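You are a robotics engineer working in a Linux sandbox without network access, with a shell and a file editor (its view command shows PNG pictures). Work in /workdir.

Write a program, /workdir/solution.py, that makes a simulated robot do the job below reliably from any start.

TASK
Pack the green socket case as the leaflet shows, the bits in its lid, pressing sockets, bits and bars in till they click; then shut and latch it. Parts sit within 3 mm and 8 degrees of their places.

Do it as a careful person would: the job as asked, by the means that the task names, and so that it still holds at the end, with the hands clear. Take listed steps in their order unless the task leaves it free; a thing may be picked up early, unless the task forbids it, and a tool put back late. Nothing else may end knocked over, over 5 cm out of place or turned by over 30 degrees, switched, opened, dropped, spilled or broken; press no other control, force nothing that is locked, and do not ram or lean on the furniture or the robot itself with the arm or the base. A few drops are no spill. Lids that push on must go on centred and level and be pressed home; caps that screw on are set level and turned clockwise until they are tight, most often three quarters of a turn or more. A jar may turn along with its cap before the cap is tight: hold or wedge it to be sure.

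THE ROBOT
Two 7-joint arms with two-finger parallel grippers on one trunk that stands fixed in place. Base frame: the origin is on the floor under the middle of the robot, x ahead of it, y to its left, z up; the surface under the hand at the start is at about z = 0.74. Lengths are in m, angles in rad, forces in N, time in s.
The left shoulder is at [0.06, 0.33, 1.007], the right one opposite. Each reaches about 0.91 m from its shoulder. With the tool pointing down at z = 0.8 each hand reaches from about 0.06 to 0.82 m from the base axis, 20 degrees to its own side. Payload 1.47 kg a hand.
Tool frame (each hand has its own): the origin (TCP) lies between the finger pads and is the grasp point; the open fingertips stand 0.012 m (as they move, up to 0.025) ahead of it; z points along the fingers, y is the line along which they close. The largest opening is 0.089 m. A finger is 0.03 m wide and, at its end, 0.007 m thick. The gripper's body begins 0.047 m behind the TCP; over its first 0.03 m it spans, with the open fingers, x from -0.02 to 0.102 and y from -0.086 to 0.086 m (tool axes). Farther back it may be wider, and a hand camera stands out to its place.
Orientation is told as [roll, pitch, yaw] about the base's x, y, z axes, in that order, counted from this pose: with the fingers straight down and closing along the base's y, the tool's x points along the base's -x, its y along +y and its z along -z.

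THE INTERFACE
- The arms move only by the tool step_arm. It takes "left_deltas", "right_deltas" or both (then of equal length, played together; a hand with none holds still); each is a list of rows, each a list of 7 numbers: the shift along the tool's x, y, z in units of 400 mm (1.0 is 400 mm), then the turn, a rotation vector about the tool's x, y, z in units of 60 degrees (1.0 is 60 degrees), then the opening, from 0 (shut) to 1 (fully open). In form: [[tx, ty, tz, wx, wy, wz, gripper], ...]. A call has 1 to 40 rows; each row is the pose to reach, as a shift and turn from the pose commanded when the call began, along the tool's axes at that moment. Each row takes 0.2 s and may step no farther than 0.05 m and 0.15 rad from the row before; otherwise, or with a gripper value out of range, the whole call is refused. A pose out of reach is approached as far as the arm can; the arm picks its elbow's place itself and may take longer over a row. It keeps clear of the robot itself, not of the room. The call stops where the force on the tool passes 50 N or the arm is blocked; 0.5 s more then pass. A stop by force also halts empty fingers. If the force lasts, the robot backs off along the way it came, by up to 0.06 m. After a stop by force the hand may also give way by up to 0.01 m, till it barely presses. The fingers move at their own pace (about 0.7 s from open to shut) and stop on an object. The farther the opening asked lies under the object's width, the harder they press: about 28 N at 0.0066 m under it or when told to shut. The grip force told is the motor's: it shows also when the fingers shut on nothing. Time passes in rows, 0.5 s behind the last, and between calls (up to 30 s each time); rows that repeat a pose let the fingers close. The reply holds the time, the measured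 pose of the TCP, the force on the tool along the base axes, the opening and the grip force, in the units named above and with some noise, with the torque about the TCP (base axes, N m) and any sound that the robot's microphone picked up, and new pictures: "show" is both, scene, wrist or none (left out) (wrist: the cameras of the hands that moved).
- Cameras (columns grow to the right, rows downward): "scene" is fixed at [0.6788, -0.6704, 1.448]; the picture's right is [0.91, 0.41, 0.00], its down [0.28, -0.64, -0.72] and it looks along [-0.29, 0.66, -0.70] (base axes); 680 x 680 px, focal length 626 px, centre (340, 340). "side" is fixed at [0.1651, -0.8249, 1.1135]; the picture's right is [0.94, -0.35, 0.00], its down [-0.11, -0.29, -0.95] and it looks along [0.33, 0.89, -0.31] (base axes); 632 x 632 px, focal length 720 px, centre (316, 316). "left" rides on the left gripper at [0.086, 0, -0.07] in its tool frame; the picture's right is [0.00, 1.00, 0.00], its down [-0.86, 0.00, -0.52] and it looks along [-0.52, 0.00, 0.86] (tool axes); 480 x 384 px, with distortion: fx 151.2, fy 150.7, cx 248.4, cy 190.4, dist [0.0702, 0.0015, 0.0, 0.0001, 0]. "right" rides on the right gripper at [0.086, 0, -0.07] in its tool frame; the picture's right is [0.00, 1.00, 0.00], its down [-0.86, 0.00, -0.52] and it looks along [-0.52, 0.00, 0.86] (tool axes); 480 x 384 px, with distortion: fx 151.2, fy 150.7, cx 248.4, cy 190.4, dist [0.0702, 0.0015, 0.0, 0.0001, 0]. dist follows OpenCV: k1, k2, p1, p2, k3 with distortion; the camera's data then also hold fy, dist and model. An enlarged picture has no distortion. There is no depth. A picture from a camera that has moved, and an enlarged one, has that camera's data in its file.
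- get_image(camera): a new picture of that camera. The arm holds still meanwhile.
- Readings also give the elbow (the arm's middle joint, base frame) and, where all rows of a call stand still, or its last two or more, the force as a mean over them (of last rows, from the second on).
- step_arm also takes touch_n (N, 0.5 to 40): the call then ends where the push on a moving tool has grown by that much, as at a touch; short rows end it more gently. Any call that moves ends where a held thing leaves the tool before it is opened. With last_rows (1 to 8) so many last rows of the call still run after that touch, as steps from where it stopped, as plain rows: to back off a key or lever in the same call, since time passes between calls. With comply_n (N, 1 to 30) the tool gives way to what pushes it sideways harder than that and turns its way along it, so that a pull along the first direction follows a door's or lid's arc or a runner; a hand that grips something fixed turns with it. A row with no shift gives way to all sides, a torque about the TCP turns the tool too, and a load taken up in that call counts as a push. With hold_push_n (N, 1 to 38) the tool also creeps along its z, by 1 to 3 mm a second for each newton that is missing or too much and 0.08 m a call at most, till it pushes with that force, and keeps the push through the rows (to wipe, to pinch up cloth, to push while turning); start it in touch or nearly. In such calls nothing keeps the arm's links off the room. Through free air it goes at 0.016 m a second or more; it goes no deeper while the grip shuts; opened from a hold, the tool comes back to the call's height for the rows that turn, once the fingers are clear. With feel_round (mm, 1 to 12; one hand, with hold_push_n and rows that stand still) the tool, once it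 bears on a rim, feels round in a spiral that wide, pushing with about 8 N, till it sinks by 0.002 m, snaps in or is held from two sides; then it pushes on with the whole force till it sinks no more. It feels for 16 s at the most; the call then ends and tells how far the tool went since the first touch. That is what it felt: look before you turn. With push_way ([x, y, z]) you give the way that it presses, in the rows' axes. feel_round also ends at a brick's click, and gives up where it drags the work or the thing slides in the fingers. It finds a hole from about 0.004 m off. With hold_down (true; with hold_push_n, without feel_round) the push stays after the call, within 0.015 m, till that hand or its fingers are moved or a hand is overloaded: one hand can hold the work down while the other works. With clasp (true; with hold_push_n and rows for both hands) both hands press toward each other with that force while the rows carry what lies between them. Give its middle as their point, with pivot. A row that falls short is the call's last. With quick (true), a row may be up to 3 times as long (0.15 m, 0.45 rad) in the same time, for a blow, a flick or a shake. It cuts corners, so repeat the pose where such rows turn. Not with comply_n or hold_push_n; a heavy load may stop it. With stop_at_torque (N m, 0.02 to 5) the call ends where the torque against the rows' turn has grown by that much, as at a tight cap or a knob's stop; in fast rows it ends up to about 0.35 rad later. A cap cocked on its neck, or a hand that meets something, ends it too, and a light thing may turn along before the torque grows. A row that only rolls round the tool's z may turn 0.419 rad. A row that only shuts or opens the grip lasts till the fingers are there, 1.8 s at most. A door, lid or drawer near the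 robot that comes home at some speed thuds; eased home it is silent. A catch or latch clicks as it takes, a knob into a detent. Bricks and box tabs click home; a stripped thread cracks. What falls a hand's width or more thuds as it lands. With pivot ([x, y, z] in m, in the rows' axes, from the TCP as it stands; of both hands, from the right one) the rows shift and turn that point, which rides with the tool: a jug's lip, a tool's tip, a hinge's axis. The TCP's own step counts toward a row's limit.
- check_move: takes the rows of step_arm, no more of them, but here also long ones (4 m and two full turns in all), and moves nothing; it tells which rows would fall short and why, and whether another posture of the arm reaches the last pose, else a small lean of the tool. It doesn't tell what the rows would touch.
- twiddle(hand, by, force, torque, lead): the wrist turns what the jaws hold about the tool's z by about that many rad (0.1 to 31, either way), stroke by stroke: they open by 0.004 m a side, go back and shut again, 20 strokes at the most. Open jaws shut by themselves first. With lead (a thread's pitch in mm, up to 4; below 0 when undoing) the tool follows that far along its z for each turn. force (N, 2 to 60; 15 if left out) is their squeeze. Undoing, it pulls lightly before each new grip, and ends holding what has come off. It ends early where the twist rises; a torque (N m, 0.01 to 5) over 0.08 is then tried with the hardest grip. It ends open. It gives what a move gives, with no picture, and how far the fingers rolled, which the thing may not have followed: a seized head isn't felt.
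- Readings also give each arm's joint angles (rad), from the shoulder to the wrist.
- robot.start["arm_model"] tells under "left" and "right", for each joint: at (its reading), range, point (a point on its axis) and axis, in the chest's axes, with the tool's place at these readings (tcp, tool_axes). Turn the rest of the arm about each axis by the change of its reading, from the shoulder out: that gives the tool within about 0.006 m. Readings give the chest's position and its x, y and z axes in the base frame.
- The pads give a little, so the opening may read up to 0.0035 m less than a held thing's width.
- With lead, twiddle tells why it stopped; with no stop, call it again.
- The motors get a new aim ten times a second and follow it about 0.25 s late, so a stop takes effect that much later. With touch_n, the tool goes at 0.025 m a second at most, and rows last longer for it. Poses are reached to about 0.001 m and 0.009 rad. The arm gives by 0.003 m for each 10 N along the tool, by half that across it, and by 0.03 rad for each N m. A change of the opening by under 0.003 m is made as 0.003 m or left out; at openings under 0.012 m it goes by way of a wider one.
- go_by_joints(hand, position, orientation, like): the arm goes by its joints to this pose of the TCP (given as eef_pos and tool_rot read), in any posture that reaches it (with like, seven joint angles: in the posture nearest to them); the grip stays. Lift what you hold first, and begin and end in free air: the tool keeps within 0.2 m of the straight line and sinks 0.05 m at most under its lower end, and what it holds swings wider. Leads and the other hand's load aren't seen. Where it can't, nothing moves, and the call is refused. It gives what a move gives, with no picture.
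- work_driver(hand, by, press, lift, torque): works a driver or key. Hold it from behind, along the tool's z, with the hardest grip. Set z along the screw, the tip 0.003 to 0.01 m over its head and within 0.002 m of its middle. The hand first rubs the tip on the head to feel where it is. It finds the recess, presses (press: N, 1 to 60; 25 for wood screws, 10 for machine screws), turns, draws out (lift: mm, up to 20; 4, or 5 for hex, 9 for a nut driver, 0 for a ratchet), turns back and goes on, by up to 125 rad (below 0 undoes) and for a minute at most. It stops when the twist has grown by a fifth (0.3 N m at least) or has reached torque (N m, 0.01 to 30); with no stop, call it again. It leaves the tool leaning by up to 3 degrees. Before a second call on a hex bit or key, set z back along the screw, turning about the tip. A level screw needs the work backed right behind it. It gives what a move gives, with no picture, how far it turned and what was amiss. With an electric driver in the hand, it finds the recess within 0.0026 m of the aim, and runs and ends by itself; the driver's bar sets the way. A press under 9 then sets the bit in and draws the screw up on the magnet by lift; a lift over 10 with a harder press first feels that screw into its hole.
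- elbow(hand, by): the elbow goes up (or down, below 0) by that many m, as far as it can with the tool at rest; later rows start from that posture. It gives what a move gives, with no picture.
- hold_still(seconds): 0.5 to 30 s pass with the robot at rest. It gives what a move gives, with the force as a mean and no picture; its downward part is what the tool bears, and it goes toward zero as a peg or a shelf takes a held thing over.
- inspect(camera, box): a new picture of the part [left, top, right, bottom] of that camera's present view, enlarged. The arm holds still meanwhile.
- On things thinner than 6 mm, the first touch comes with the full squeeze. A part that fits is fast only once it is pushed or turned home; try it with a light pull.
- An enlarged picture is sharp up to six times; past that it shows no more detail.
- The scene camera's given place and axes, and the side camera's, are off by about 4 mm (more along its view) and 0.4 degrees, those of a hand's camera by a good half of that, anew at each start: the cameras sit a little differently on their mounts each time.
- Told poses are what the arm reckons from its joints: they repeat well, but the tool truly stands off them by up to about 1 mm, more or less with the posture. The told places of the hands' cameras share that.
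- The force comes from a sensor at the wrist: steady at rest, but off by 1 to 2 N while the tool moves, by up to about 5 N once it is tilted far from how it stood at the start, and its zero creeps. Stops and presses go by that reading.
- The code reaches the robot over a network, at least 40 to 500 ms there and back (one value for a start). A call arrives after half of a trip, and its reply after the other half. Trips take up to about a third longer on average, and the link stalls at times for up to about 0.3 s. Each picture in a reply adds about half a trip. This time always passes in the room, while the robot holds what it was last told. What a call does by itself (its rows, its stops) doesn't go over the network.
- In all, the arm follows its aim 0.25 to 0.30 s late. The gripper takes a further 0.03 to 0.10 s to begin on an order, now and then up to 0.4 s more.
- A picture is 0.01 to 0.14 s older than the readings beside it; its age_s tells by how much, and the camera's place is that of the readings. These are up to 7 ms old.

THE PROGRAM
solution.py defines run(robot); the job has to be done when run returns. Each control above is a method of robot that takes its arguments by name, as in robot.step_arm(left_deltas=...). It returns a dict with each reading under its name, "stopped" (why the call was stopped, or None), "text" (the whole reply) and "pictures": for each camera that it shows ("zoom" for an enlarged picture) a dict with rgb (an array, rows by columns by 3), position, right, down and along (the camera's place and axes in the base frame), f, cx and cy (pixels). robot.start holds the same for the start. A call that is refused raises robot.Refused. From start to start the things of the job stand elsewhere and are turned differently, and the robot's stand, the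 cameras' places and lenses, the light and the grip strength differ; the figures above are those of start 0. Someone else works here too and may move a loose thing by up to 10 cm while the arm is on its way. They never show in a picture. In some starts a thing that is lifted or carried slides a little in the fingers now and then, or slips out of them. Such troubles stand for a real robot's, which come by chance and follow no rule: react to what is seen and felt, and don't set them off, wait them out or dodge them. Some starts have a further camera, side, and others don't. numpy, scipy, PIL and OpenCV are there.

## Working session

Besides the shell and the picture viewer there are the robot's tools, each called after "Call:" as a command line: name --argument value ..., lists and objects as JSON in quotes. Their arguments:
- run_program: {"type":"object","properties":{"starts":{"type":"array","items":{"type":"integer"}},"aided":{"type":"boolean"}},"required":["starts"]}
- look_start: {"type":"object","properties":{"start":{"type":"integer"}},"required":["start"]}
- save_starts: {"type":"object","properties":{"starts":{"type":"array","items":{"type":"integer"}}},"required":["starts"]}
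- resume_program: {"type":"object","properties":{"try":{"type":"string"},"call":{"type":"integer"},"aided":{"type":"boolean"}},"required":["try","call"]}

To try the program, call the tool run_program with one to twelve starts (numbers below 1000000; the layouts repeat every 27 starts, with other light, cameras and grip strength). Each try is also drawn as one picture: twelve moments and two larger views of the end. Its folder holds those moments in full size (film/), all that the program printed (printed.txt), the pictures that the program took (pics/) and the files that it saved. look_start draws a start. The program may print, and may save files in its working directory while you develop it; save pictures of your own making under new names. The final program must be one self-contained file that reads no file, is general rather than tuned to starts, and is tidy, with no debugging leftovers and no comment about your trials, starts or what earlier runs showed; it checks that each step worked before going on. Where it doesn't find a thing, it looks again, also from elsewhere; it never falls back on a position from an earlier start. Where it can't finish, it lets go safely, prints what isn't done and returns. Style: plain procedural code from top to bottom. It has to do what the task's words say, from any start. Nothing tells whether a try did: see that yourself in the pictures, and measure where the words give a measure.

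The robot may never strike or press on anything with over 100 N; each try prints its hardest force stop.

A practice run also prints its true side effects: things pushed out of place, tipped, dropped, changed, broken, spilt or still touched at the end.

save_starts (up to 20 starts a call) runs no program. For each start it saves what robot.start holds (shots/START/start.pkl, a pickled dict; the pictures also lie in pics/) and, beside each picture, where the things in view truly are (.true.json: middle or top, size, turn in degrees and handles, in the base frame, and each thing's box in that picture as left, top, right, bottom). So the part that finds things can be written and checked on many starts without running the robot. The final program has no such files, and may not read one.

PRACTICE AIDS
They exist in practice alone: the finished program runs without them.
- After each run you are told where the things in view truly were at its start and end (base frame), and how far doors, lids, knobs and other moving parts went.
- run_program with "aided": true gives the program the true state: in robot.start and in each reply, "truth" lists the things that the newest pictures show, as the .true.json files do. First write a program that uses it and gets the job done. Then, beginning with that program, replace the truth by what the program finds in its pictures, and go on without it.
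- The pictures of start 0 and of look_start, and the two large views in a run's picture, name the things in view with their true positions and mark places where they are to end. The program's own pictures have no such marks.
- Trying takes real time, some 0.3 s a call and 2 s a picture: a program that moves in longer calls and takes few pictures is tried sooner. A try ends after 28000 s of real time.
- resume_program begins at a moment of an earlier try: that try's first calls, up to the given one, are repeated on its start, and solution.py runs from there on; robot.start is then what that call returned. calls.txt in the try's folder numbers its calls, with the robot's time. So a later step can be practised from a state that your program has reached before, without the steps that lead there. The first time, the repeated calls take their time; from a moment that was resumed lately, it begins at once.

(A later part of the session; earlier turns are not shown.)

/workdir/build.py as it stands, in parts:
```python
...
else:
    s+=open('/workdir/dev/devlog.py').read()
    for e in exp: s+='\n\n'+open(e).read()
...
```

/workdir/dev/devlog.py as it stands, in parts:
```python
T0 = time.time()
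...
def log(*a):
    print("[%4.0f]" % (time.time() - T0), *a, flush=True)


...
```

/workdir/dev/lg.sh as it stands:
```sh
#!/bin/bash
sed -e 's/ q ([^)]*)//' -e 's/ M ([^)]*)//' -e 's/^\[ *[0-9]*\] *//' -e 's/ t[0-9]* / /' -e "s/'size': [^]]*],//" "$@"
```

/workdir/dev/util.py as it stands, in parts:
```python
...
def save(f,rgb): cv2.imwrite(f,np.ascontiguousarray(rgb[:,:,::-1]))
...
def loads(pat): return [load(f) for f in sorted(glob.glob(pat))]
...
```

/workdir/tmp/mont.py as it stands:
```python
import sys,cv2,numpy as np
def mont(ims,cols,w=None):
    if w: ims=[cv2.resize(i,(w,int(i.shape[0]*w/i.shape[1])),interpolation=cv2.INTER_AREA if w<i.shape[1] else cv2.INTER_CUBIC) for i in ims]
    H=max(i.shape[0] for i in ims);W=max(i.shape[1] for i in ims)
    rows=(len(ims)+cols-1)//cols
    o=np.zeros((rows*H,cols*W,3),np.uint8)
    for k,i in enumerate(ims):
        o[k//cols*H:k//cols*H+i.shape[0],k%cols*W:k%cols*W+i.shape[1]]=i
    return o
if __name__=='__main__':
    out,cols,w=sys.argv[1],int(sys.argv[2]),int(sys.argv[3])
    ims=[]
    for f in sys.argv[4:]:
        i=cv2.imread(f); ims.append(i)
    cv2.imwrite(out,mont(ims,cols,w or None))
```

Call:
run_program --starts '[0,1,2,3,4,5]' --aided true

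```text
start 0: the program ran to its end; ended at 45 s after 57 calls; force stops 0; side effects: none; picture: runs/014_start0/film.png
truly, at the start (base frame, m): green socket case middle [0.447, 0.04, 0.753], turned -88.0 degrees; large ratchet middle [0.607, -0.206, 0.753], turned -93.0 degrees; ten millimetre socket middle [0.329, 0.154, 0.748], turned 67.0 degrees; eleven millimetre socket middle [0.393, 0.301, 0.749], turned -73.0 degrees; twelve millimetre socket middle [0.674, 0.356, 0.749], turned 118.0 degrees; thirteen millimetre socket middle [0.468, 0.422, 0.75], turned 18.0 degrees; fourteen millimetre socket middle [0.717, 0.12, 0.75], turned -100.0 degrees; fifteen millimetre socket middle [0.544, 0.35, 0.751], turned -51.0 degrees; seventeen millimetre socket middle [0.443, 0.289, 0.752], turned -118.0 degrees; nineteen millimetre socket middle [0.36, 0.247, 0.755], turned 79.0 degrees; red bit socket middle [0.437, -0.341, 0.749], turned 49.0 degrees; orange bit socket middle [0.481, -0.194, 0.749], turned -36.0 degrees; yellow bit socket middle [0.348, -0.167, 0.749], turned 112.0 degrees; green bit socket middle [0.532, -0.361, 0.749], turned 130.0 degrees; blue bit socket middle [0.458, -0.256, 0.749], turned 56.0 degrees; purple bit socket middle [0.375, -0.347, 0.749], turned -4.0 degrees
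truly, at the end (base frame, m): green socket case middle [0.447, 0.04, 0.753], turned -88.0 degrees; large ratchet middle [0.607, -0.206, 0.753], turned -93.0 degrees; ten millimetre socket middle [0.329, 0.154, 0.748], turned 67.0 degrees; eleven millimetre socket middle [0.393, 0.301, 0.749], turned -73.0 degrees; twelve millimetre socket middle [0.674, 0.356, 0.749], turned 118.0 degrees; thirteen millimetre socket middle [0.468, 0.422, 0.75], turned 18.0 degrees; fourteen millimetre socket middle [0.717, 0.12, 0.75], turned -100.0 degrees; fifteen millimetre socket middle [0.544, 0.35, 0.751], turned -51.0 degrees; seventeen millimetre socket middle [0.443, 0.289, 0.752], turned -118.0 degrees; nineteen millimetre socket middle [0.36, 0.247, 0.755], turned 79.0 degrees; red bit socket middle [0.437, -0.341, 0.749], turned 49.0 degrees; orange bit socket middle [0.481, -0.194, 0.749], turned -36.0 degrees; yellow bit socket middle [0.348, -0.167, 0.749], turned 112.0 degrees; green bit socket middle [0.532, -0.361, 0.749], turned 130.0 degrees; blue bit socket middle [0.458, -0.256, 0.749], turned 56.0 degrees; purple bit socket middle [0.375, -0.347, 0.749], turned -4.0 degrees












































































































































































































































































































































































































































































































































































































































































































































































































































































































































































































































































































































































































































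





































































































































































































































































































































































































































































































































































































































































































































































































































































































































































































































































































































































































































































































































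 43.7570481300354

start 1: the program ran to its end; ended at 45 s after 57 calls; force stops 0; side effects: none; picture: runs/014_start1/film.png
truly, at the start (base frame, m): green socket case middle [0.488, 0.05, 0.753], turned -90.0 degrees; large ratchet middle [0.66, -0.282, 0.753], turned -94.0 degrees; ten millimetre socket middle [0.507, 0.253, 0.748], turned 87.0 degrees; eleven millimetre socket middle [0.529, 0.409, 0.749], turned -31.0 degrees; twelve millimetre socket middle [0.801, 0.352, 0.749], turned 35.0 degrees; thirteen millimetre socket middle [0.39, 0.402, 0.75], turned -84.0 degrees; fourteen millimetre socket middle [0.768, 0.298, 0.75], turned 145.0 degrees; fifteen millimetre socket middle [0.491, 0.303, 0.751], turned -75.0 degrees; seventeen millimetre socket middle [0.42, 0.246, 0.752], turned -122.0 degrees; nineteen millimetre socket middle [0.576, 0.347, 0.755], turned -37.0 degrees; red bit socket middle [0.594, -0.146, 0.749], turned -50.0 degrees; orange bit socket middle [0.411, -0.214, 0.749], turned -62.0 degrees; yellow bit socket middle [0.397, -0.128, 0.749], turned -99.0 degrees; green bit socket middle [0.55, -0.338, 0.749], turned -63.0 degrees; blue bit socket middle [0.48, -0.212, 0.749], turned -105.0 degrees; purple bit socket middle [0.385, 0.012, 0.749], turned -172.0 degrees
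truly, at the end (base frame, m): green socket case middle [0.488, 0.05, 0.753], turned -90.0 degrees; large ratchet middle [0.66, -0.282, 0.753], turned -94.0 degrees; ten millimetre socket middle [0.507, 0.253, 0.748], turned 87.0 degrees; eleven millimetre socket middle [0.529, 0.409, 0.749], turned -31.0 degrees; twelve millimetre socket middle [0.801, 0.352, 0.749], turned 35.0 degrees; thirteen millimetre socket middle [0.39, 0.402, 0.75], turned -84.0 degrees; fourteen millimetre socket middle [0.768, 0.298, 0.75], turned 145.0 degrees; fifteen millimetre socket middle [0.491, 0.303, 0.751], turned -75.0 degrees; seventeen millimetre socket middle [0.42, 0.246, 0.752], turned -122.0 degrees; nineteen millimetre socket middle [0.576, 0.347, 0.755], turned -37.0 degrees; red bit socket middle [0.594, -0.146, 0.749], turned -50.0 degrees; orange bit socket middle [0.411, -0.214, 0.749], turned -62.0 degrees; yellow bit socket middle [0.397, -0.128, 0.749], turned -99.0 degrees; green bit socket middle [0.55, -0.338, 0.749], turned -63.0 degrees; blue bit socket middle [0.48, -0.212, 0.749], turned -105.0 degrees; purple bit socket middle [0.385, 0.012, 0.749], turned -172.0 degrees










































































































































































































































































































































































































































































































































































































































































































































































































































































































































































































































































































































































































































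





































































































































































































































































































































































































































































































































































































































































































































































































































































































































































































































































































































































































































































































































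 43.767767906188965

start 2: the program ran to its end; ended at 62 s after 57 calls; force stops 0; side effects: none; picture: runs/014_start2/film.png
truly, at the start (base frame, m): green socket case middle [0.473, 0.113, 0.753], turned -97.0 degrees; large ratchet middle [0.621, -0.219, 0.753], turned -94.0 degrees; ten millimetre socket middle [0.568, 0.486, 0.748], turned -124.0 degrees; eleven millimetre socket middle [0.545, 0.316, 0.749], turned -62.0 degrees; twelve millimetre socket middle [0.661, 0.459, 0.749], turned 131.0 degrees; thirteen millimetre socket middle [0.346, 0.256, 0.75], turned 54.0 degrees; fourteen millimetre socket middle [0.427, 0.394, 0.75], turned 33.0 degrees; fifteen millimetre socket middle [0.376, 0.322, 0.751], turned 125.0 degrees; seventeen millimetre socket middle [0.503, 0.406, 0.752], turned 180.0 degrees; nineteen millimetre socket middle [0.489, 0.343, 0.755], turned 22.0 degrees; red bit socket middle [0.454, -0.126, 0.749], turned 167.0 degrees; orange bit socket middle [0.399, -0.073, 0.749], turned 98.0 degrees; yellow bit socket middle [0.324, -0.109, 0.749], turned 1.0 degrees; green bit socket middle [0.357, -0.263, 0.749], turned -127.0 degrees; blue bit socket middle [0.355, -0.17, 0.749], turned 103.0 degrees; purple bit socket middle [0.443, -0.276, 0.749], turned -34.0 degrees
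truly, at the end (base frame, m): green socket case middle [0.473, 0.113, 0.753], turned -97.0 degrees; large ratchet middle [0.621, -0.219, 0.753], turned -94.0 degrees; ten millimetre socket middle [0.568, 0.486, 0.748], turned -124.0 degrees; eleven millimetre socket middle [0.545, 0.316, 0.749], turned -62.0 degrees; twelve millimetre socket middle [0.661, 0.459, 0.749], turned 131.0 degrees; thirteen millimetre socket middle [0.346, 0.256, 0.75], turned 54.0 degrees; fourteen millimetre socket middle [0.427, 0.394, 0.75], turned 33.0 degrees; fifteen millimetre socket middle [0.376, 0.322, 0.751], turned 125.0 degrees; seventeen millimetre socket middle [0.503, 0.406, 0.752], turned 180.0 degrees; nineteen millimetre socket middle [0.489, 0.343, 0.755], turned 22.0 degrees; red bit socket middle [0.454, -0.126, 0.749], turned 167.0 degrees; orange bit socket middle [0.399, -0.073, 0.749], turned 98.0 degrees; yellow bit socket middle [0.324, -0.109, 0.749], turned 1.0 degrees; green bit socket middle [0.357, -0.263, 0.749], turned -127.0 degrees; blue bit socket middle [0.355, -0.17, 0.749], turned 103.0 degrees; purple bit socket middle [0.443, -0.276, 0.749], turned -34.0 degrees









































































































































































































































































































































































































































































































































































































































































































































































































































































































































































































































































































































































































































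







































































































































































































































































































































































































































































































































































































































































































































































































































































































































































































































































































































































































































































































































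 49.15106773376465

start 3: the program ran to its end; ended at 40 s after 57 calls; force stops 0; side effects: none; picture: runs/014_start3/film.png
truly, at the start (base frame, m): green socket case middle [0.495, 0.105, 0.753], turned -94.0 degrees; large ratchet middle [0.681, -0.173, 0.753], turned -90.0 degrees; ten millimetre socket middle [0.685, 0.358, 0.748], turned 43.0 degrees; eleven millimetre socket middle [0.467, 0.316, 0.749], turned -82.0 degrees; twelve millimetre socket middle [0.776, 0.064, 0.749], turned 19.0 degrees; thirteen millimetre socket middle [0.373, 0.358, 0.75], turned 35.0 degrees; fourteen millimetre socket middle [0.609, 0.354, 0.75], turned 110.0 degrees; fifteen millimetre socket middle [0.793, 0.406, 0.751], turned -144.0 degrees; seventeen millimetre socket middle [0.552, 0.366, 0.752], turned 171.0 degrees; nineteen millimetre socket middle [0.772, 0.256, 0.755], turned 51.0 degrees; red bit socket middle [0.38, 0.134, 0.749], turned -172.0 degrees; orange bit socket middle [0.406, -0.182, 0.749], turned -1.0 degrees; yellow bit socket middle [0.539, -0.164, 0.749], turned -32.0 degrees; green bit socket middle [0.537, -0.286, 0.749], turned 127.0 degrees; blue bit socket middle [0.38, 0.067, 0.749], turned -11.0 degrees; purple bit socket middle [0.479, -0.137, 0.749], turned -137.0 degrees
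truly, at the end (base frame, m): green socket case middle [0.495, 0.105, 0.753], turned -94.0 degrees; large ratchet middle [0.681, -0.173, 0.753], turned -90.0 degrees; ten millimetre socket middle [0.685, 0.358, 0.748], turned 43.0 degrees; eleven millimetre socket middle [0.467, 0.316, 0.749], turned -82.0 degrees; twelve millimetre socket middle [0.776, 0.064, 0.749], turned 19.0 degrees; thirteen millimetre socket middle [0.373, 0.358, 0.75], turned 35.0 degrees; fourteen millimetre socket middle [0.609, 0.354, 0.75], turned 110.0 degrees; fifteen millimetre socket middle [0.793, 0.406, 0.751], turned -144.0 degrees; seventeen millimetre socket middle [0.552, 0.366, 0.752], turned 171.0 degrees; nineteen millimetre socket middle [0.772, 0.256, 0.755], turned 51.0 degrees; red bit socket middle [0.38, 0.134, 0.749], turned -172.0 degrees; orange bit socket middle [0.406, -0.182, 0.749], turned -1.0 degrees; yellow bit socket middle [0.539, -0.164, 0.749], turned -32.0 degrees; green bit socket middle [0.537, -0.286, 0.749], turned 127.0 degrees; blue bit socket middle [0.38, 0.067, 0.749], turned -11.0 degrees; purple bit socket middle [0.479, -0.137, 0.749], turned -137.0 degrees










































































































































































































































































































































































































































































































































































































































































































































































































































































































































































































































































































































































































































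






































































































































































































































































































































































































































































































































































































































































































































































































































































































































































































































































































































































































































































































































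 42.50182771682739

start 4: the program ran to its end; ended at 56 s after 57 calls; force stops 0; side effects: none; picture: runs/014_start4/film.png
truly, at the start (base frame, m): green socket case middle [0.491, -0.016, 0.753], turned -88.0 degrees; large ratchet middle [0.664, -0.298, 0.753], turned -91.0 degrees; ten millimetre socket middle [0.593, 0.252, 0.748], turned -69.0 degrees; eleven millimetre socket middle [0.66, 0.241, 0.749], turned -57.0 degrees; twelve millimetre socket middle [0.628, 0.34, 0.749], turned -86.0 degrees; thirteen millimetre socket middle [0.383, 0.093, 0.75], turned 89.0 degrees; fourteen millimetre socket middle [0.431, 0.166, 0.75], turned -12.0 degrees; fifteen millimetre socket middle [0.671, 0.174, 0.751], turned 154.0 degrees; seventeen millimetre socket middle [0.555, 0.183, 0.752], turned 132.0 degrees; nineteen millimetre socket middle [0.684, 0.34, 0.755], turned -123.0 degrees; red bit socket middle [0.457, -0.292, 0.749], turned 35.0 degrees; orange bit socket middle [0.618, -0.165, 0.749], turned 89.0 degrees; yellow bit socket middle [0.455, -0.203, 0.749], turned 160.0 degrees; green bit socket middle [0.505, -0.375, 0.749], turned 132.0 degrees; blue bit socket middle [0.417, -0.38, 0.749], turned 155.0 degrees; purple bit socket middle [0.531, -0.259, 0.749], turned 81.0 degrees
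truly, at the end (base frame, m): green socket case middle [0.491, -0.016, 0.753], turned -88.0 degrees; large ratchet middle [0.664, -0.298, 0.753], turned -91.0 degrees; ten millimetre socket middle [0.593, 0.252, 0.748], turned -69.0 degrees; eleven millimetre socket middle [0.66, 0.241, 0.749], turned -57.0 degrees; twelve millimetre socket middle [0.628, 0.34, 0.749], turned -86.0 degrees; thirteen millimetre socket middle [0.383, 0.093, 0.75], turned 89.0 degrees; fourteen millimetre socket middle [0.431, 0.166, 0.75], turned -12.0 degrees; fifteen millimetre socket middle [0.671, 0.174, 0.751], turned 154.0 degrees; seventeen millimetre socket middle [0.555, 0.183, 0.752], turned 132.0 degrees; nineteen millimetre socket middle [0.684, 0.34, 0.755], turned -123.0 degrees; red bit socket middle [0.457, -0.292, 0.749], turned 35.0 degrees; orange bit socket middle [0.618, -0.165, 0.749], turned 89.0 degrees; yellow bit socket middle [0.455, -0.203, 0.749], turned 160.0 degrees; green bit socket middle [0.505, -0.375, 0.749], turned 132.0 degrees; blue bit socket middle [0.417, -0.38, 0.749], turned 155.0 degrees; purple bit socket middle [0.531, -0.259, 0.749], turned 81.0 degrees










































































































































































































































































































































































































































































































































































































































































































































































































































































































































































































































































































































































































































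






































































































































































































































































































































































































































































































































































































































































































































































































































































































































































































































































































































































































































































































































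 45.60084414482117

start 5: the program ran to its end; ended at 49 s after 57 calls; force stops 0; side effects: none; picture: runs/014_start5/film.png
truly, at the start (base frame, m): green socket case middle [0.381, -0.005, 0.753], turned -92.0 degrees; large ratchet middle [0.585, -0.295, 0.753], turned -87.0 degrees; ten millimetre socket middle [0.262, -0.005, 0.748], turned 80.0 degrees; eleven millimetre socket middle [0.502, 0.332, 0.749], turned -160.0 degrees; twelve millimetre socket middle [0.607, 0.271, 0.749], turned -58.0 degrees; thirteen millimetre socket middle [0.501, 0.275, 0.75], turned -65.0 degrees; fourteen millimetre socket middle [0.704, 0.139, 0.75], turned -88.0 degrees; fifteen millimetre socket middle [0.658, 0.068, 0.751], turned 98.0 degrees; seventeen millimetre socket middle [0.383, 0.319, 0.752], turned 119.0 degrees; nineteen millimetre socket middle [0.437, 0.31, 0.755], turned 10.0 degrees; red bit socket middle [0.314, -0.251, 0.749], turned -111.0 degrees; orange bit socket middle [0.459, -0.178, 0.749], turned -118.0 degrees; yellow bit socket middle [0.38, -0.185, 0.749], turned 101.0 degrees; green bit socket middle [0.443, -0.338, 0.749], turned -83.0 degrees; blue bit socket middle [0.375, -0.434, 0.749], turned -54.0 degrees; purple bit socket middle [0.343, -0.312, 0.749], turned 61.0 degrees
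truly, at the end (base frame, m): green socket case middle [0.381, -0.005, 0.753], turned -92.0 degrees; large ratchet middle [0.585, -0.295, 0.753], turned -87.0 degrees; ten millimetre socket middle [0.262, -0.005, 0.748], turned 80.0 degrees; eleven millimetre socket middle [0.502, 0.332, 0.749], turned -160.0 degrees; twelve millimetre socket middle [0.607, 0.271, 0.749], turned -58.0 degrees; thirteen millimetre socket middle [0.501, 0.275, 0.75], turned -65.0 degrees; fourteen millimetre socket middle [0.704, 0.139, 0.75], turned -88.0 degrees; fifteen millimetre socket middle [0.658, 0.068, 0.751], turned 98.0 degrees; seventeen millimetre socket middle [0.383, 0.319, 0.752], turned 119.0 degrees; nineteen millimetre socket middle [0.437, 0.31, 0.755], turned 10.0 degrees; red bit socket middle [0.314, -0.251, 0.749], turned -111.0 degrees; orange bit socket middle [0.459, -0.178, 0.749], turned -118.0 degrees; yellow bit socket middle [0.38, -0.185, 0.749], turned 101.0 degrees; green bit socket middle [0.443, -0.338, 0.749], turned -83.0 degrees; blue bit socket middle [0.375, -0.434, 0.749], turned -54.0 degrees; purple bit socket middle [0.343, -0.312, 0.749], turned 61.0 degrees





































































































































































































































































































































































































































































































































































































































































































































































































































































































































































































































































































































































































































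










































































































































































































































































































































































































































































































































































































































































































































































































































































































































































































































































































































































































































































































































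 45.337827920913696
```

```bash
cd /workdir; ls runs; for r in runs/01[4-9]*; do tail -1 $r/printed.txt; done; grep '#' runs/014*/printed.txt | sed -e 's/ M ([^)]*)//' -e 's/ F ([^)]*)//' | cut -c1-150
```

```text
003_start0
004_start0
005_start0
006_start0
007_start0
008_start0
009_start0
010_start0
011_start0
012_start0
013_start0
014_start0
014_start1
014_start2
014_start3
014_start4
014_start5
 43.7570481300354
 43.767767906188965
 49.15106773376465
 42.50182771682739
 45.60084414482117
 45.337827920913696
runs/014_start0/printed.txt:[   2]    #1 t4 r n12 (300.0 -499.3 1030.4) (-90 0 0) err (0.0 0.7 0.4) w 88.9/88.9 g0 q (0.31 -0.86 -0.64 2.40 -0.47 1.50
runs/014_start0/printed.txt:[   3]    #2 t7 l n12 (520.5 211.9 1020.0) (90 0 10) err (0.5 -0.1 0.0) w 60.0/60.0 g0 q (0.49 -0.04 -0.31 1.94 0.17 1.21 
runs/014_start0/printed.txt:[   9]    #10 t10 l n7 (520.8 492.0 1020.2) (90 -0 10) err (0.8 -0.0 0.2) w 60.0/60.0 g0 q (0.15 0.11 -0.59 1.77 0.22 1.36
runs/014_start0/printed.txt:[  15]    #18 t14 l n9 (360.0 246.9 840.0) (79 0 0) err (0.0 -0.1 0.0) w 39.9/40.0 g0 q (0.44 -0.33 -0.18 2.77 -0.09 0.69 
runs/014_start0/printed.txt:[  17]    #21 t16 l n3 (443.5 288.9 840.0) (62 -0 0) err (0.5 -0.1 0.0) w 39.9/40.0 g0 q (0.44 -0.07 -0.34 2.52 -0.04 0.68
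runs/014_start0/printed.txt:[  19]    #24 t18 l n6 (393.1 301.2 840.5) (107 0 0) err (0.1 0.2 0.5) w 39.9/40.0 g0 q (0.33 -0.24 -0.26 2.69 -0.10 0.69 
runs/014_start0/printed.txt:[  21]    #27 t20 l n6 (493.6 101.2 839.7) (92 0 -0) err (0.2 -0.5 -0.3) w 20.1/20.0 g0 q (0.53 0.24 -0.05 2.13 0.02 0.78 
runs/014_start0/printed.txt:[  22]    #29 t22 l n3 (493.4 101.2 940.2) (92 0 0) err (0.0 -0.5 0.2) w 20.1/20.0 g0 q (0.52 0.09 -0.04 2.01 0.01 1.04 -1
runs/014_start0/printed.txt:[  24]    #30 t24 l n0 (299.2 499.9 1029.6) (143 0 0) err (-0.8 -0.1 -0.4) w 20.1/20.0 g0 q (-0.61 -0.64 -0.01 2.43 0.00 1
runs/014_start0/printed.txt:[  25]    #31 t27 r n6 (518.8 -493.2 1020.5) (-90 0 10) err (-1.2 -1.4 0.5) w 60.0/60.0 g0 q (0.71 0.22 -1.24 1.77 0.36 1.
runs/014_start0/printed.txt:[  30]    #39 t31 r n8 (520.4 -212.3 1019.7) (-90 -0 10) err (0.4 -0.5 -0.3) w 60.0/60.0 g0 q (1.07 -0.06 -0.88 1.94 0.14 
runs/014_start0/printed.txt:[  35]    #47 t34 r n7 (374.8 -347.5 840.7) (-94 0 0) err (-0.2 -0.5 0.7) w 39.9/40.0 g0 q (0.76 -0.45 -0.87 2.74 -0.49 0.
runs/014_start0/printed.txt:[  38]    #50 t37 r n9 (347.9 -167.2 839.9) (-158 0 -0) err (-0.1 -0.2 -0.1) w 39.9/40.0 g0 q (0.83 -0.26 -0.33 2.70 -0.13
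runs/014_start0/printed.txt:[  41]    #53 t42 r n17 (457.8 -255.8 840.3) (-34 -0 0) err (-0.2 0.2 0.3) w 39.9/40.0 g0 q (0.96 -0.01 -0.78 2.45 -0.02 0
runs/014_start0/printed.txt:[  43]    #56 t45 r n8 (606.6 -14.9 839.7) (2 -0 0) err (0.1 -0.4 -0.3) w 20.1/20.0 g0 q (0.87 0.73 -0.47 1.44 0.35 1.06 -
runs/014_start1/printed.txt:[   2]    #1 t4 r n12 (300.2 -499.6 1030.0) (-90 0 0) err (0.2 0.4 0.0) w 88.7/88.7 g0 q (-0.16 -0.69 -0.34 2.42 -0.21 1.3
runs/014_start1/printed.txt:[   3]    #2 t7 l n12 (520.2 212.2 1020.0) (90 -0 10) err (0.2 0.0 0.0) w 60.0/60.0 g0 q (1.18 -0.07 -0.98 1.95 0.12 1.20 
runs/014_start1/printed.txt:[   9]    #10 t10 l n8 (520.1 491.7 1019.6) (90 0 10) err (0.1 -0.5 -0.4) w 60.0/60.0 g0 q (0.74 0.26 -1.29 1.77 0.41 1.41
runs/014_start1/printed.txt:[  14]    #18 t13 l n8 (506.8 252.4 839.4) (87 0 -0) err (-0.2 -0.6 -0.6) w 40.1/40.0 g0 q (1.32 0.35 -1.17 2.26 0.45 0.80
runs/014_start1/printed.txt:[  16]    #21 t15 l n5 (389.3 402.0 839.6) (96 -0 0) err (-0.7 0.0 -0.4) w 40.1/40.0 g0 q (1.95 0.40 -2.13 2.67 0.50 0.76 
runs/014_start1/printed.txt:[  18]    #24 t18 l n7 (575.5 348.3 840.7) (143 -0 -0) err (-0.5 1.3 0.7) w 40.1/40.0 g0 q (0.92 0.58 -1.05 2.00 0.63 0.94
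runs/014_start1/printed.txt:[  21]    #27 t21 l n7 (536.9 110.7 840.2) (90 -0 0) err (0.4 0.7 0.2) w 19.9/20.0 g0 q (1.20 0.48 -0.84 1.97 0.47 0.88 -1
runs/014_start1/printed.txt:[  23]    #29 t23 l n3 (536.8 110.2 939.8) (90 -0 0) err (0.3 0.2 -0.2) w 19.9/20.0 g0 q (1.29 0.33 -0.96 1.86 0.30 1.10 -
runs/014_start1/printed.txt:[  24]    #30 t26 l n0 (299.4 499.7 1029.4) (143 -0 0) err (-0.6 -0.3 -0.6) w 19.9/20.0 g0 q (-0.62 -0.64 0.00 2.43 0.00 1
runs/014_start1/printed.txt:[  26]    #31 t28 r n6 (518.5 -493.2 1020.7) (-90 0 10) err (-1.5 -1.4 0.7) w 60.0/60.0 g0 q (-0.01 0.09 -0.42 1.78 0.20 1
runs/014_start1/printed.txt:[  30]    #39 t32 r n7 (519.4 -212.6 1019.5) (-90 0 10) err (-0.6 -0.8 -0.5) w 60.0/60.0 g0 q (0.28 -0.04 -0.10 1.95 0.18 
runs/014_start1/printed.txt:[  36]    #47 t36 r n13 (396.6 -129.2 839.4) (171 0 -0) err (-0.4 -1.2 -0.6) w 40.1/40.0 g0 q (0.31 -0.04 0.23 2.50 0.02 0
runs/014_start1/printed.txt:[  38]    #50 t38 r n3 (479.7 -211.3 840.6) (165 0 -0) err (-0.3 0.7 0.6) w 40.1/40.0 g0 q (0.18 0.09 0.10 2.34 -0.01 0.72
runs/014_start1/printed.txt:[  40]    #53 t40 r n6 (548.9 -338.0 840.6) (-153 -0 -0) err (-1.1 0.0 0.6) w 40.1/40.0 g0 q (-0.05 0.24 0.03 2.14 -0.01 0
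runs/014_start1/printed.txt:[  43]    #56 t45 r n20 (645.4 -9.4 839.7) (0 -0 0) err (-0.1 0.6 -0.3) w 19.9/20.0 g0 q (0.19 0.89 0.52 1.18 -0.43 1.18 -
runs/014_start2/printed.txt:[   2]    #1 t4 r n14 (299.6 -501.0 1030.1) (-90 -0 -0) err (-0.4 -1.0 0.1) w 89.0/89.0 g0 q (-0.04 -0.72 -0.42 2.41 -0.28
runs/014_start2/printed.txt:[   6]    #2 t12 l n35 (520.2 211.4 1019.5) (90 0 10) err (0.2 -0.8 -0.5) w 60.2/60.0 g0 q (0.06 -0.04 0.11 1.94 0.19 1.21
runs/014_start2/printed.txt:[  11]    #10 t17 l n8 (520.5 491.7 1019.8) (90 -0 10) err (0.5 -0.5 -0.2) w 60.2/60.0 g0 q (-0.23 0.09 -0.20 1.78 0.18 1.
runs/014_start2/printed.txt:[  17]    #18 t22 l n8 (427.4 393.8 840.0) (33 -0 0) err (0.4 -0.2 0.0) w 40.0/40.0 g0 q (-0.09 -0.11 -0.08 2.57 -0.01 0.6
runs/014_start2/printed.txt:[  20]    #21 t28 l n20 (502.9 405.7 839.7) (-180 0 -0) err (-0.1 -0.3 -0.3) w 40.0/40.0 g0 q (-0.07 0.13 -0.10 2.29 0.02 
runs/014_start2/printed.txt:[  24]    #24 t32 l n17 (568.6 485.1 840.0) (56 0 -0) err (0.6 -0.9 0.0) w 40.0/40.0 g0 q (-0.40 0.36 0.11 1.96 -0.06 0.83
runs/014_start2/printed.txt:[  27]    #27 t36 l n9 (528.6 165.9 840.4) (83 0 -0) err (0.1 -0.7 0.4) w 19.8/20.0 g0 q (0.09 0.27 0.26 2.10 -0.10 0.78 -
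runs/014_start2/printed.txt:[  28]    #29 t38 l n3 (528.1 166.3 940.0) (83 -0 -0) err (-0.4 -0.3 0.0) w 19.8/20.0 g0 q (0.07 0.12 0.28 1.98 -0.04 1.04
runs/014_start2/printed.txt:[  29]    #30 t40 l n0 (299.2 500.5 1029.7) (143 -0 0) err (-0.8 0.5 -0.3) w 19.8/20.0 g0 q (-0.61 -0.65 -0.01 2.43 0.00 1
runs/014_start2/printed.txt:[  30]    #31 t42 r n6 (520.0 -492.3 1019.5) (-90 -0 10) err (0.0 -0.4 -0.5) w 60.2/60.0 g0 q (0.13 0.11 -0.57 1.77 0.22 1
runs/014_start2/printed.txt:[  36]    #39 t47 r n7 (519.5 -211.6 1020.5) (-90 -0 10) err (-0.5 0.3 0.5) w 60.2/60.0 g0 q (0.41 -0.04 -0.23 1.94 0.17 1
runs/014_start2/printed.txt:[  41]    #47 t51 r n6 (442.8 -276.2 839.9) (-124 -0 -0) err (-0.2 -0.2 -0.1) w 40.0/40.0 g0 q (0.33 -0.07 -0.20 2.52 -0.0
runs/014_start2/printed.txt:[  43]    #50 t54 r n7 (399.1 -72.9 840.1) (-172 0 -0) err (0.1 0.1 0.1) w 40.0/40.0 g0 q (0.55 0.05 0.10 2.38 -0.01 0.71 
runs/014_start2/printed.txt:[  45]    #53 t58 r n11 (323.5 -109.6 840.1) (-89 0 0) err (-0.5 -0.6 0.1) w 40.0/40.0 g0 q (0.62 -0.20 0.08 2.67 0.02 0.6
runs/014_start2/printed.txt:[  48]    #56 t62 r n11 (622.1 33.8 840.7) (-7 0 0) err (0.1 -0.5 0.7) w 19.8/20.0 g0 q (0.50 0.83 0.12 1.19 -0.10 1.13 -2
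runs/014_start3/printed.txt:[   1]    #1 t3 r n12 (299.8 -499.7 1030.0) (-90 0 0) err (-0.2 0.3 0.0) w 88.9/88.9 g0 q (0.60 -1.06 -0.76 2.37 -0.64 1.6
runs/014_start3/printed.txt:[   3]    #2 t6 l n12 (520.0 212.2 1019.9) (90 -0 10) err (0.0 -0.0 -0.1) w 60.1/60.0 g0 q (1.63 -0.24 -1.35 1.95 -0.07 1.
runs/014_start3/printed.txt:[   9]    #10 t9 l n7 (520.6 491.2 1020.2) (90 -0 10) err (0.6 -1.0 0.2) w 60.1/60.0 g0 q (1.46 -0.49 -1.61 1.77 -0.32 1.3
runs/014_start3/printed.txt:[  15]    #18 t12 l n11 (380.5 133.4 840.0) (98 0 -0) err (0.5 -0.6 0.0) w 40.0/40.0 g0 q (1.34 -0.13 -0.79 2.55 -0.15 0.6
runs/014_start3/printed.txt:[  17]    #21 t14 l n6 (467.5 316.1 839.9) (98 0 -0) err (0.5 0.1 -0.1) w 40.0/40.0 g0 q (1.20 0.01 -1.17 2.44 0.01 0.70 -
runs/014_start3/printed.txt:[  19]    #24 t17 l n10 (552.5 365.2 840.4) (171 0 -0) err (0.5 -0.8 0.4) w 40.0/40.0 g0 q (0.96 0.53 -1.11 2.08 0.61 0.91
runs/014_start3/printed.txt:[  22]    #27 t20 l n11 (548.3 161.7 840.3) (86 -0 0) err (0.7 0.2 0.3) w 20.0/20.0 g0 q (1.04 0.42 -0.77 2.01 0.39 0.85 -
runs/014_start3/printed.txt:[  23]    #29 t21 l n3 (547.3 161.8 939.5) (86 -0 0) err (-0.3 0.3 -0.5) w 20.0/20.0 g0 q (1.13 0.26 -0.87 1.90 0.23 1.08 
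runs/014_start3/printed.txt:[  25]    #30 t24 l n0 (299.4 499.6 1029.6) (143 0 0) err (-0.6 -0.4 -0.4) w 20.0/20.0 g0 q (-0.61 -0.64 -0.00 2.43 -0.00 
runs/014_start3/printed.txt:[  26]    #31 t26 r n6 (520.1 -491.8 1020.5) (-90 -0 10) err (0.1 0.2 0.5) w 60.1/60.0 g0 q (1.47 -0.65 -1.52 1.76 -0.48 1
runs/014_start3/printed.txt:[  30]    #39 t28 r n7 (520.5 -212.4 1019.6) (-90 -0 10) err (0.5 -0.4 -0.4) w 60.1/60.0 g0 q (1.76 -0.41 -1.39 1.94 -0.26
runs/014_start3/printed.txt:[  34]    #47 t31 r n6 (478.6 -137.0 840.1) (-47 -0 0) err (-0.4 0.0 0.1) w 40.0/40.0 g0 q (2.34 -0.53 -1.84 2.21 -0.67 0.
runs/014_start3/printed.txt:[  37]    #50 t34 r n13 (537.2 -285.9 840.3) (-143 -0 0) err (0.2 0.1 0.3) w 40.0/40.0 g0 q (2.30 -0.36 -2.17 2.16 -0.41 0
runs/014_start3/printed.txt:[  39]    #53 t36 r n4 (539.2 -164.6 840.2) (-122 0 0) err (0.2 -0.6 0.2) w 40.0/40.0 g0 q (2.57 -0.49 -2.16 2.04 -0.53 0.
runs/014_start3/printed.txt:[  42]    #56 t40 r n16 (637.4 13.2 840.1) (-16 0 0) err (-10.5 -21.0 0.1) w 20.0/20.0 g0 q (3.06 -1.39 -1.61 1.09 -1.39 1
runs/014_start4/printed.txt:[   2]    #1 t3 r n12 (299.5 -500.9 1029.9) (-90 0 0) err (-0.5 -0.9 -0.1) w 88.8/88.8 g0 q (0.50 -0.98 -0.73 2.38 -0.58 1
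runs/014_start4/printed.txt:[   3]    #2 t6 l n12 (519.5 211.9 1019.8) (90 0 10) err (-0.5 -0.2 -0.2) w 60.0/60.0 g0 q (0.49 -0.04 -0.31 1.94 0.17 1.2
runs/014_start4/printed.txt:[   8]    #10 t12 l n7 (519.5 491.8 1019.8) (90 0 10) err (-0.5 -0.3 -0.2) w 60.0/60.0 g0 q (0.15 0.11 -0.60 1.77 0.23 1.3
runs/014_start4/printed.txt:[  14]    #18 t18 l n11 (430.6 165.1 839.0) (168 -0 -0) err (-0.4 -0.9 -1.0) w 40.0/40.0 g0 q (0.43 0.00 -0.01 2.45 -0.01 
runs/014_start4/printed.txt:[  17]    #21 t21 l n11 (383.1 92.5 839.6) (89 -0 -0) err (0.1 -0.5 -0.4) w 40.0/40.0 g0 q (0.53 -0.02 0.10 2.47 -0.00 0.6
runs/014_start4/printed.txt:[  19]    #24 t24 l n6 (555.0 182.7 840.1) (132 0 -0) err (0.0 -0.3 0.1) w 40.0/40.0 g0 q (0.44 0.32 -0.16 2.02 0.07 0.81 
runs/014_start4/printed.txt:[  22]    #27 t27 l n6 (537.3 45.9 840.3) (92 0 -0) err (-0.1 0.2 0.3) w 19.9/20.0 g0 q (0.52 0.43 0.02 1.85 -0.02 0.86 -0
runs/014_start4/printed.txt:[  23]    #29 t29 l n3 (537.0 45.7 940.4) (92 -0 -0) err (-0.4 0.0 0.4) w 19.9/20.0 g0 q (0.50 0.30 0.04 1.73 -0.01 1.11 -
runs/014_start4/printed.txt:[  25]    #30 t32 l n0 (301.1 500.1 1029.5) (143 0 -0) err (1.1 0.1 -0.5) w 19.9/20.0 g0 q (-0.61 -0.64 -0.00 2.42 -0.00 1
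runs/014_start4/printed.txt:[  26]    #31 t35 r n6 (519.5 -492.3 1020.6) (-90 0 10) err (-0.5 -0.2 0.6) w 60.0/60.0 g0 q (1.46 -0.48 -1.62 1.77 -0.31 
runs/014_start4/printed.txt:[  31]    #39 t40 r n7 (520.0 -212.9 1020.5) (-90 0 10) err (0.0 -0.8 0.5) w 60.0/60.0 g0 q (1.58 -0.20 -1.32 1.95 -0.04 1
runs/014_start4/printed.txt:[  37]    #47 t45 r n7 (416.2 -380.5 840.0) (-115 -0 0) err (-0.8 -0.5 0.0) w 40.0/40.0 g0 q (1.02 -0.36 -1.18 2.59 -0.49 
runs/014_start4/printed.txt:[  39]    #50 t47 r n3 (504.6 -375.9 840.4) (-138 0 -0) err (-0.4 -0.9 0.4) w 40.0/40.0 g0 q (1.92 -0.28 -2.00 2.29 -0.37 
runs/014_start4/printed.txt:[  42]    #53 t51 r n11 (456.8 -292.3 839.9) (-55 -0 -0) err (-0.2 -0.3 -0.1) w 40.0/40.0 g0 q (1.62 -0.43 -1.52 2.44 -0.6
runs/014_start4/printed.txt:[  45]    #56 t55 r n8 (650.5 -71.8 840.2) (2 -0 0) err (0.0 -1.3 0.2) w 19.9/20.0 g0 q (2.92 -1.02 -2.09 1.32 -0.88 1.28 
runs/014_start5/printed.txt:[   2]    #1 t3 r n12 (299.2 -500.3 1029.5) (-90 0 0) err (-0.8 -0.3 -0.5) w 88.8/88.8 g0 q (0.51 -0.99 -0.73 2.38 -0.59 1
runs/014_start5/printed.txt:[   3]    #2 t6 l n12 (520.2 212.6 1020.2) (90 -0 10) err (0.2 0.4 0.2) w 59.9/60.0 g0 q (0.47 -0.04 -0.29 1.95 0.17 1.20 
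runs/014_start5/printed.txt:[   8]    #10 t9 l n7 (519.6 491.9 1019.2) (90 0 10) err (-0.4 -0.3 -0.8) w 59.9/60.0 g0 q (0.13 0.10 -0.58 1.78 0.22 1.36
runs/014_start5/printed.txt:[  14]    #18 t13 l n14 (436.7 309.0 839.3) (-170 -0 -0) err (-0.3 -1.0 -0.7) w 40.0/40.0 g0 q (0.23 -0.09 -0.17 2.55 -0.0
runs/014_start5/printed.txt:[  17]    #21 t16 l n10 (501.4 274.5 840.0) (115 0 -0) err (0.4 -0.5 0.0) w 40.0/40.0 g0 q (0.24 0.11 -0.12 2.31 0.02 0.73
runs/014_start5/printed.txt:[  19]    #24 t19 l n11 (502.1 332.0 839.7) (-160 0 -0) err (0.1 0.0 -0.3) w 40.0/40.0 g0 q (0.24 0.11 -0.25 2.32 0.05 0.7
runs/014_start5/printed.txt:[  22]    #27 t23 l n15 (431.2 52.3 839.9) (88 0 -0) err (-0.4 -1.0 -0.1) w 19.9/20.0 g0 q (0.59 0.16 0.05 2.24 -0.01 0.74
runs/014_start5/printed.txt:[  23]    #29 t24 l n3 (431.1 53.3 940.3) (88 -0 0) err (-0.5 0.0 0.3) w 19.9/20.0 g0 q (0.58 0.00 0.06 2.12 -0.00 1.02 -0
runs/014_start5/printed.txt:[  25]    #30 t27 l n0 (300.1 500.6 1030.2) (143 0 0) err (0.1 0.6 0.2) w 19.9/20.0 g0 q (-0.61 -0.64 -0.01 2.42 0.00 1.36
runs/014_start5/printed.txt:[  26]    #31 t29 r n6 (520.4 -492.0 1020.1) (-90 -0 10) err (0.4 -0.1 0.1) w 59.9/60.0 g0 q (1.47 -0.50 -1.61 1.77 -0.34 
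runs/014_start5/printed.txt:[  30]    #39 t32 r n8 (520.1 -212.4 1020.2) (-90 -0 10) err (0.1 -0.5 0.2) w 59.9/60.0 g0 q (1.66 -0.25 -1.37 1.95 -0.09 
runs/014_start5/printed.txt:[  35]    #47 t35 r n11 (379.9 -184.8 839.5) (-169 -0 -0) err (-0.1 0.2 -0.5) w 40.0/40.0 g0 q (1.13 -0.23 -0.73 2.64 -0.2
runs/014_start5/printed.txt:[  39]    #50 t40 r n19 (459.2 -178.3 840.0) (-28 0 -0) err (0.2 -0.3 0.0) w 40.0/40.0 g0 q (1.37 0.11 -1.01 2.37 0.14 0.7
runs/014_start5/printed.txt:[  41]    #53 t44 r n15 (374.7 -434.6 839.9) (-144 -0 0) err (-0.3 -0.6 -0.1) w 40.0/40.0 g0 q (0.55 -0.38 -0.91 2.69 -0.4
runs/014_start5/printed.txt:[  45]    #56 t48 r n19 (536.5 -71.2 839.5) (-2 -0 0) err (0.2 -0.7 -0.5) w 19.9/20.0 g0 q (1.05 0.47 -0.61 1.90 0.34 0.89
```

```bash
cd /workdir
python3 - <<'E'
s=open('/workdir/dev/devlog.py').read()
s=s.replace('''    print("[%4.0f]" % (time.time() - T0), *a, flush=True)''','''    with open("log.txt", "a") as f:
        print("[%4.0f]" % (time.time() - T0), *a, file=f)''')
open('/workdir/dev/devlog.py','w').write(s)
E
cat > tmp/s1.py <<'E'
import sys; sys.path.insert(0,'/workdir/dev')
from util import *
def pr(v,P):
    d=(P-v['camera'][:3,3])@v['camera'][:3,:3]; return d[...,:2]/d[...,2:]*v['f']+v['centre']-.5
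out=[]
for s in map(int,sys.argv[1:]):
    d=loads(f'runs/014_start{s}/*survey.pkl')[0]
    X,Y=np.meshgrid(np.arange(.92,.18,-.001),np.arange(.62,-.62,-.001),indexing='ij'); P=np.stack([X,Y,0*X+.74],-1)
    o=np.zeros(X.shape+(3,),np.uint8); best=np.zeros(X.shape)
    for v in d['views']:
        uv=pr(v,P).astype(np.float32); m=np.minimum(np.minimum(uv[...,0],479-uv[...,0]),np.minimum(uv[...,1],383-uv[...,1]))
        im=cv2.remap(v['rgb'],uv[...,0],uv[...,1],cv2.INTER_LINEAR); o[m>best]=im[m>best]; best=np.maximum(best,m)
    out.append(o); print([int(v['f']) for v in d['views'][:6]])
save('tmp/a.jpg',cv2.resize(np.vstack([np.hstack(out[i:i+2]) for i in range(0,len(out),2)]),None,fx=.75,fy=.75,interpolation=cv2.INTER_AREA))
E
timeout 200 python3 tmp/s1.py 0 1 2 3 4 5
```

```text
[471, 573, 513, 633, 428, 534]
[467, 573, 513, 632, 431, 534]
[471, 578, 513, 632, 423, 530]
[467, 573, 516, 633, 431, 539]
[476, 577, 519, 632, 428, 534]
[470, 573, 520, 633, 434, 539]
```

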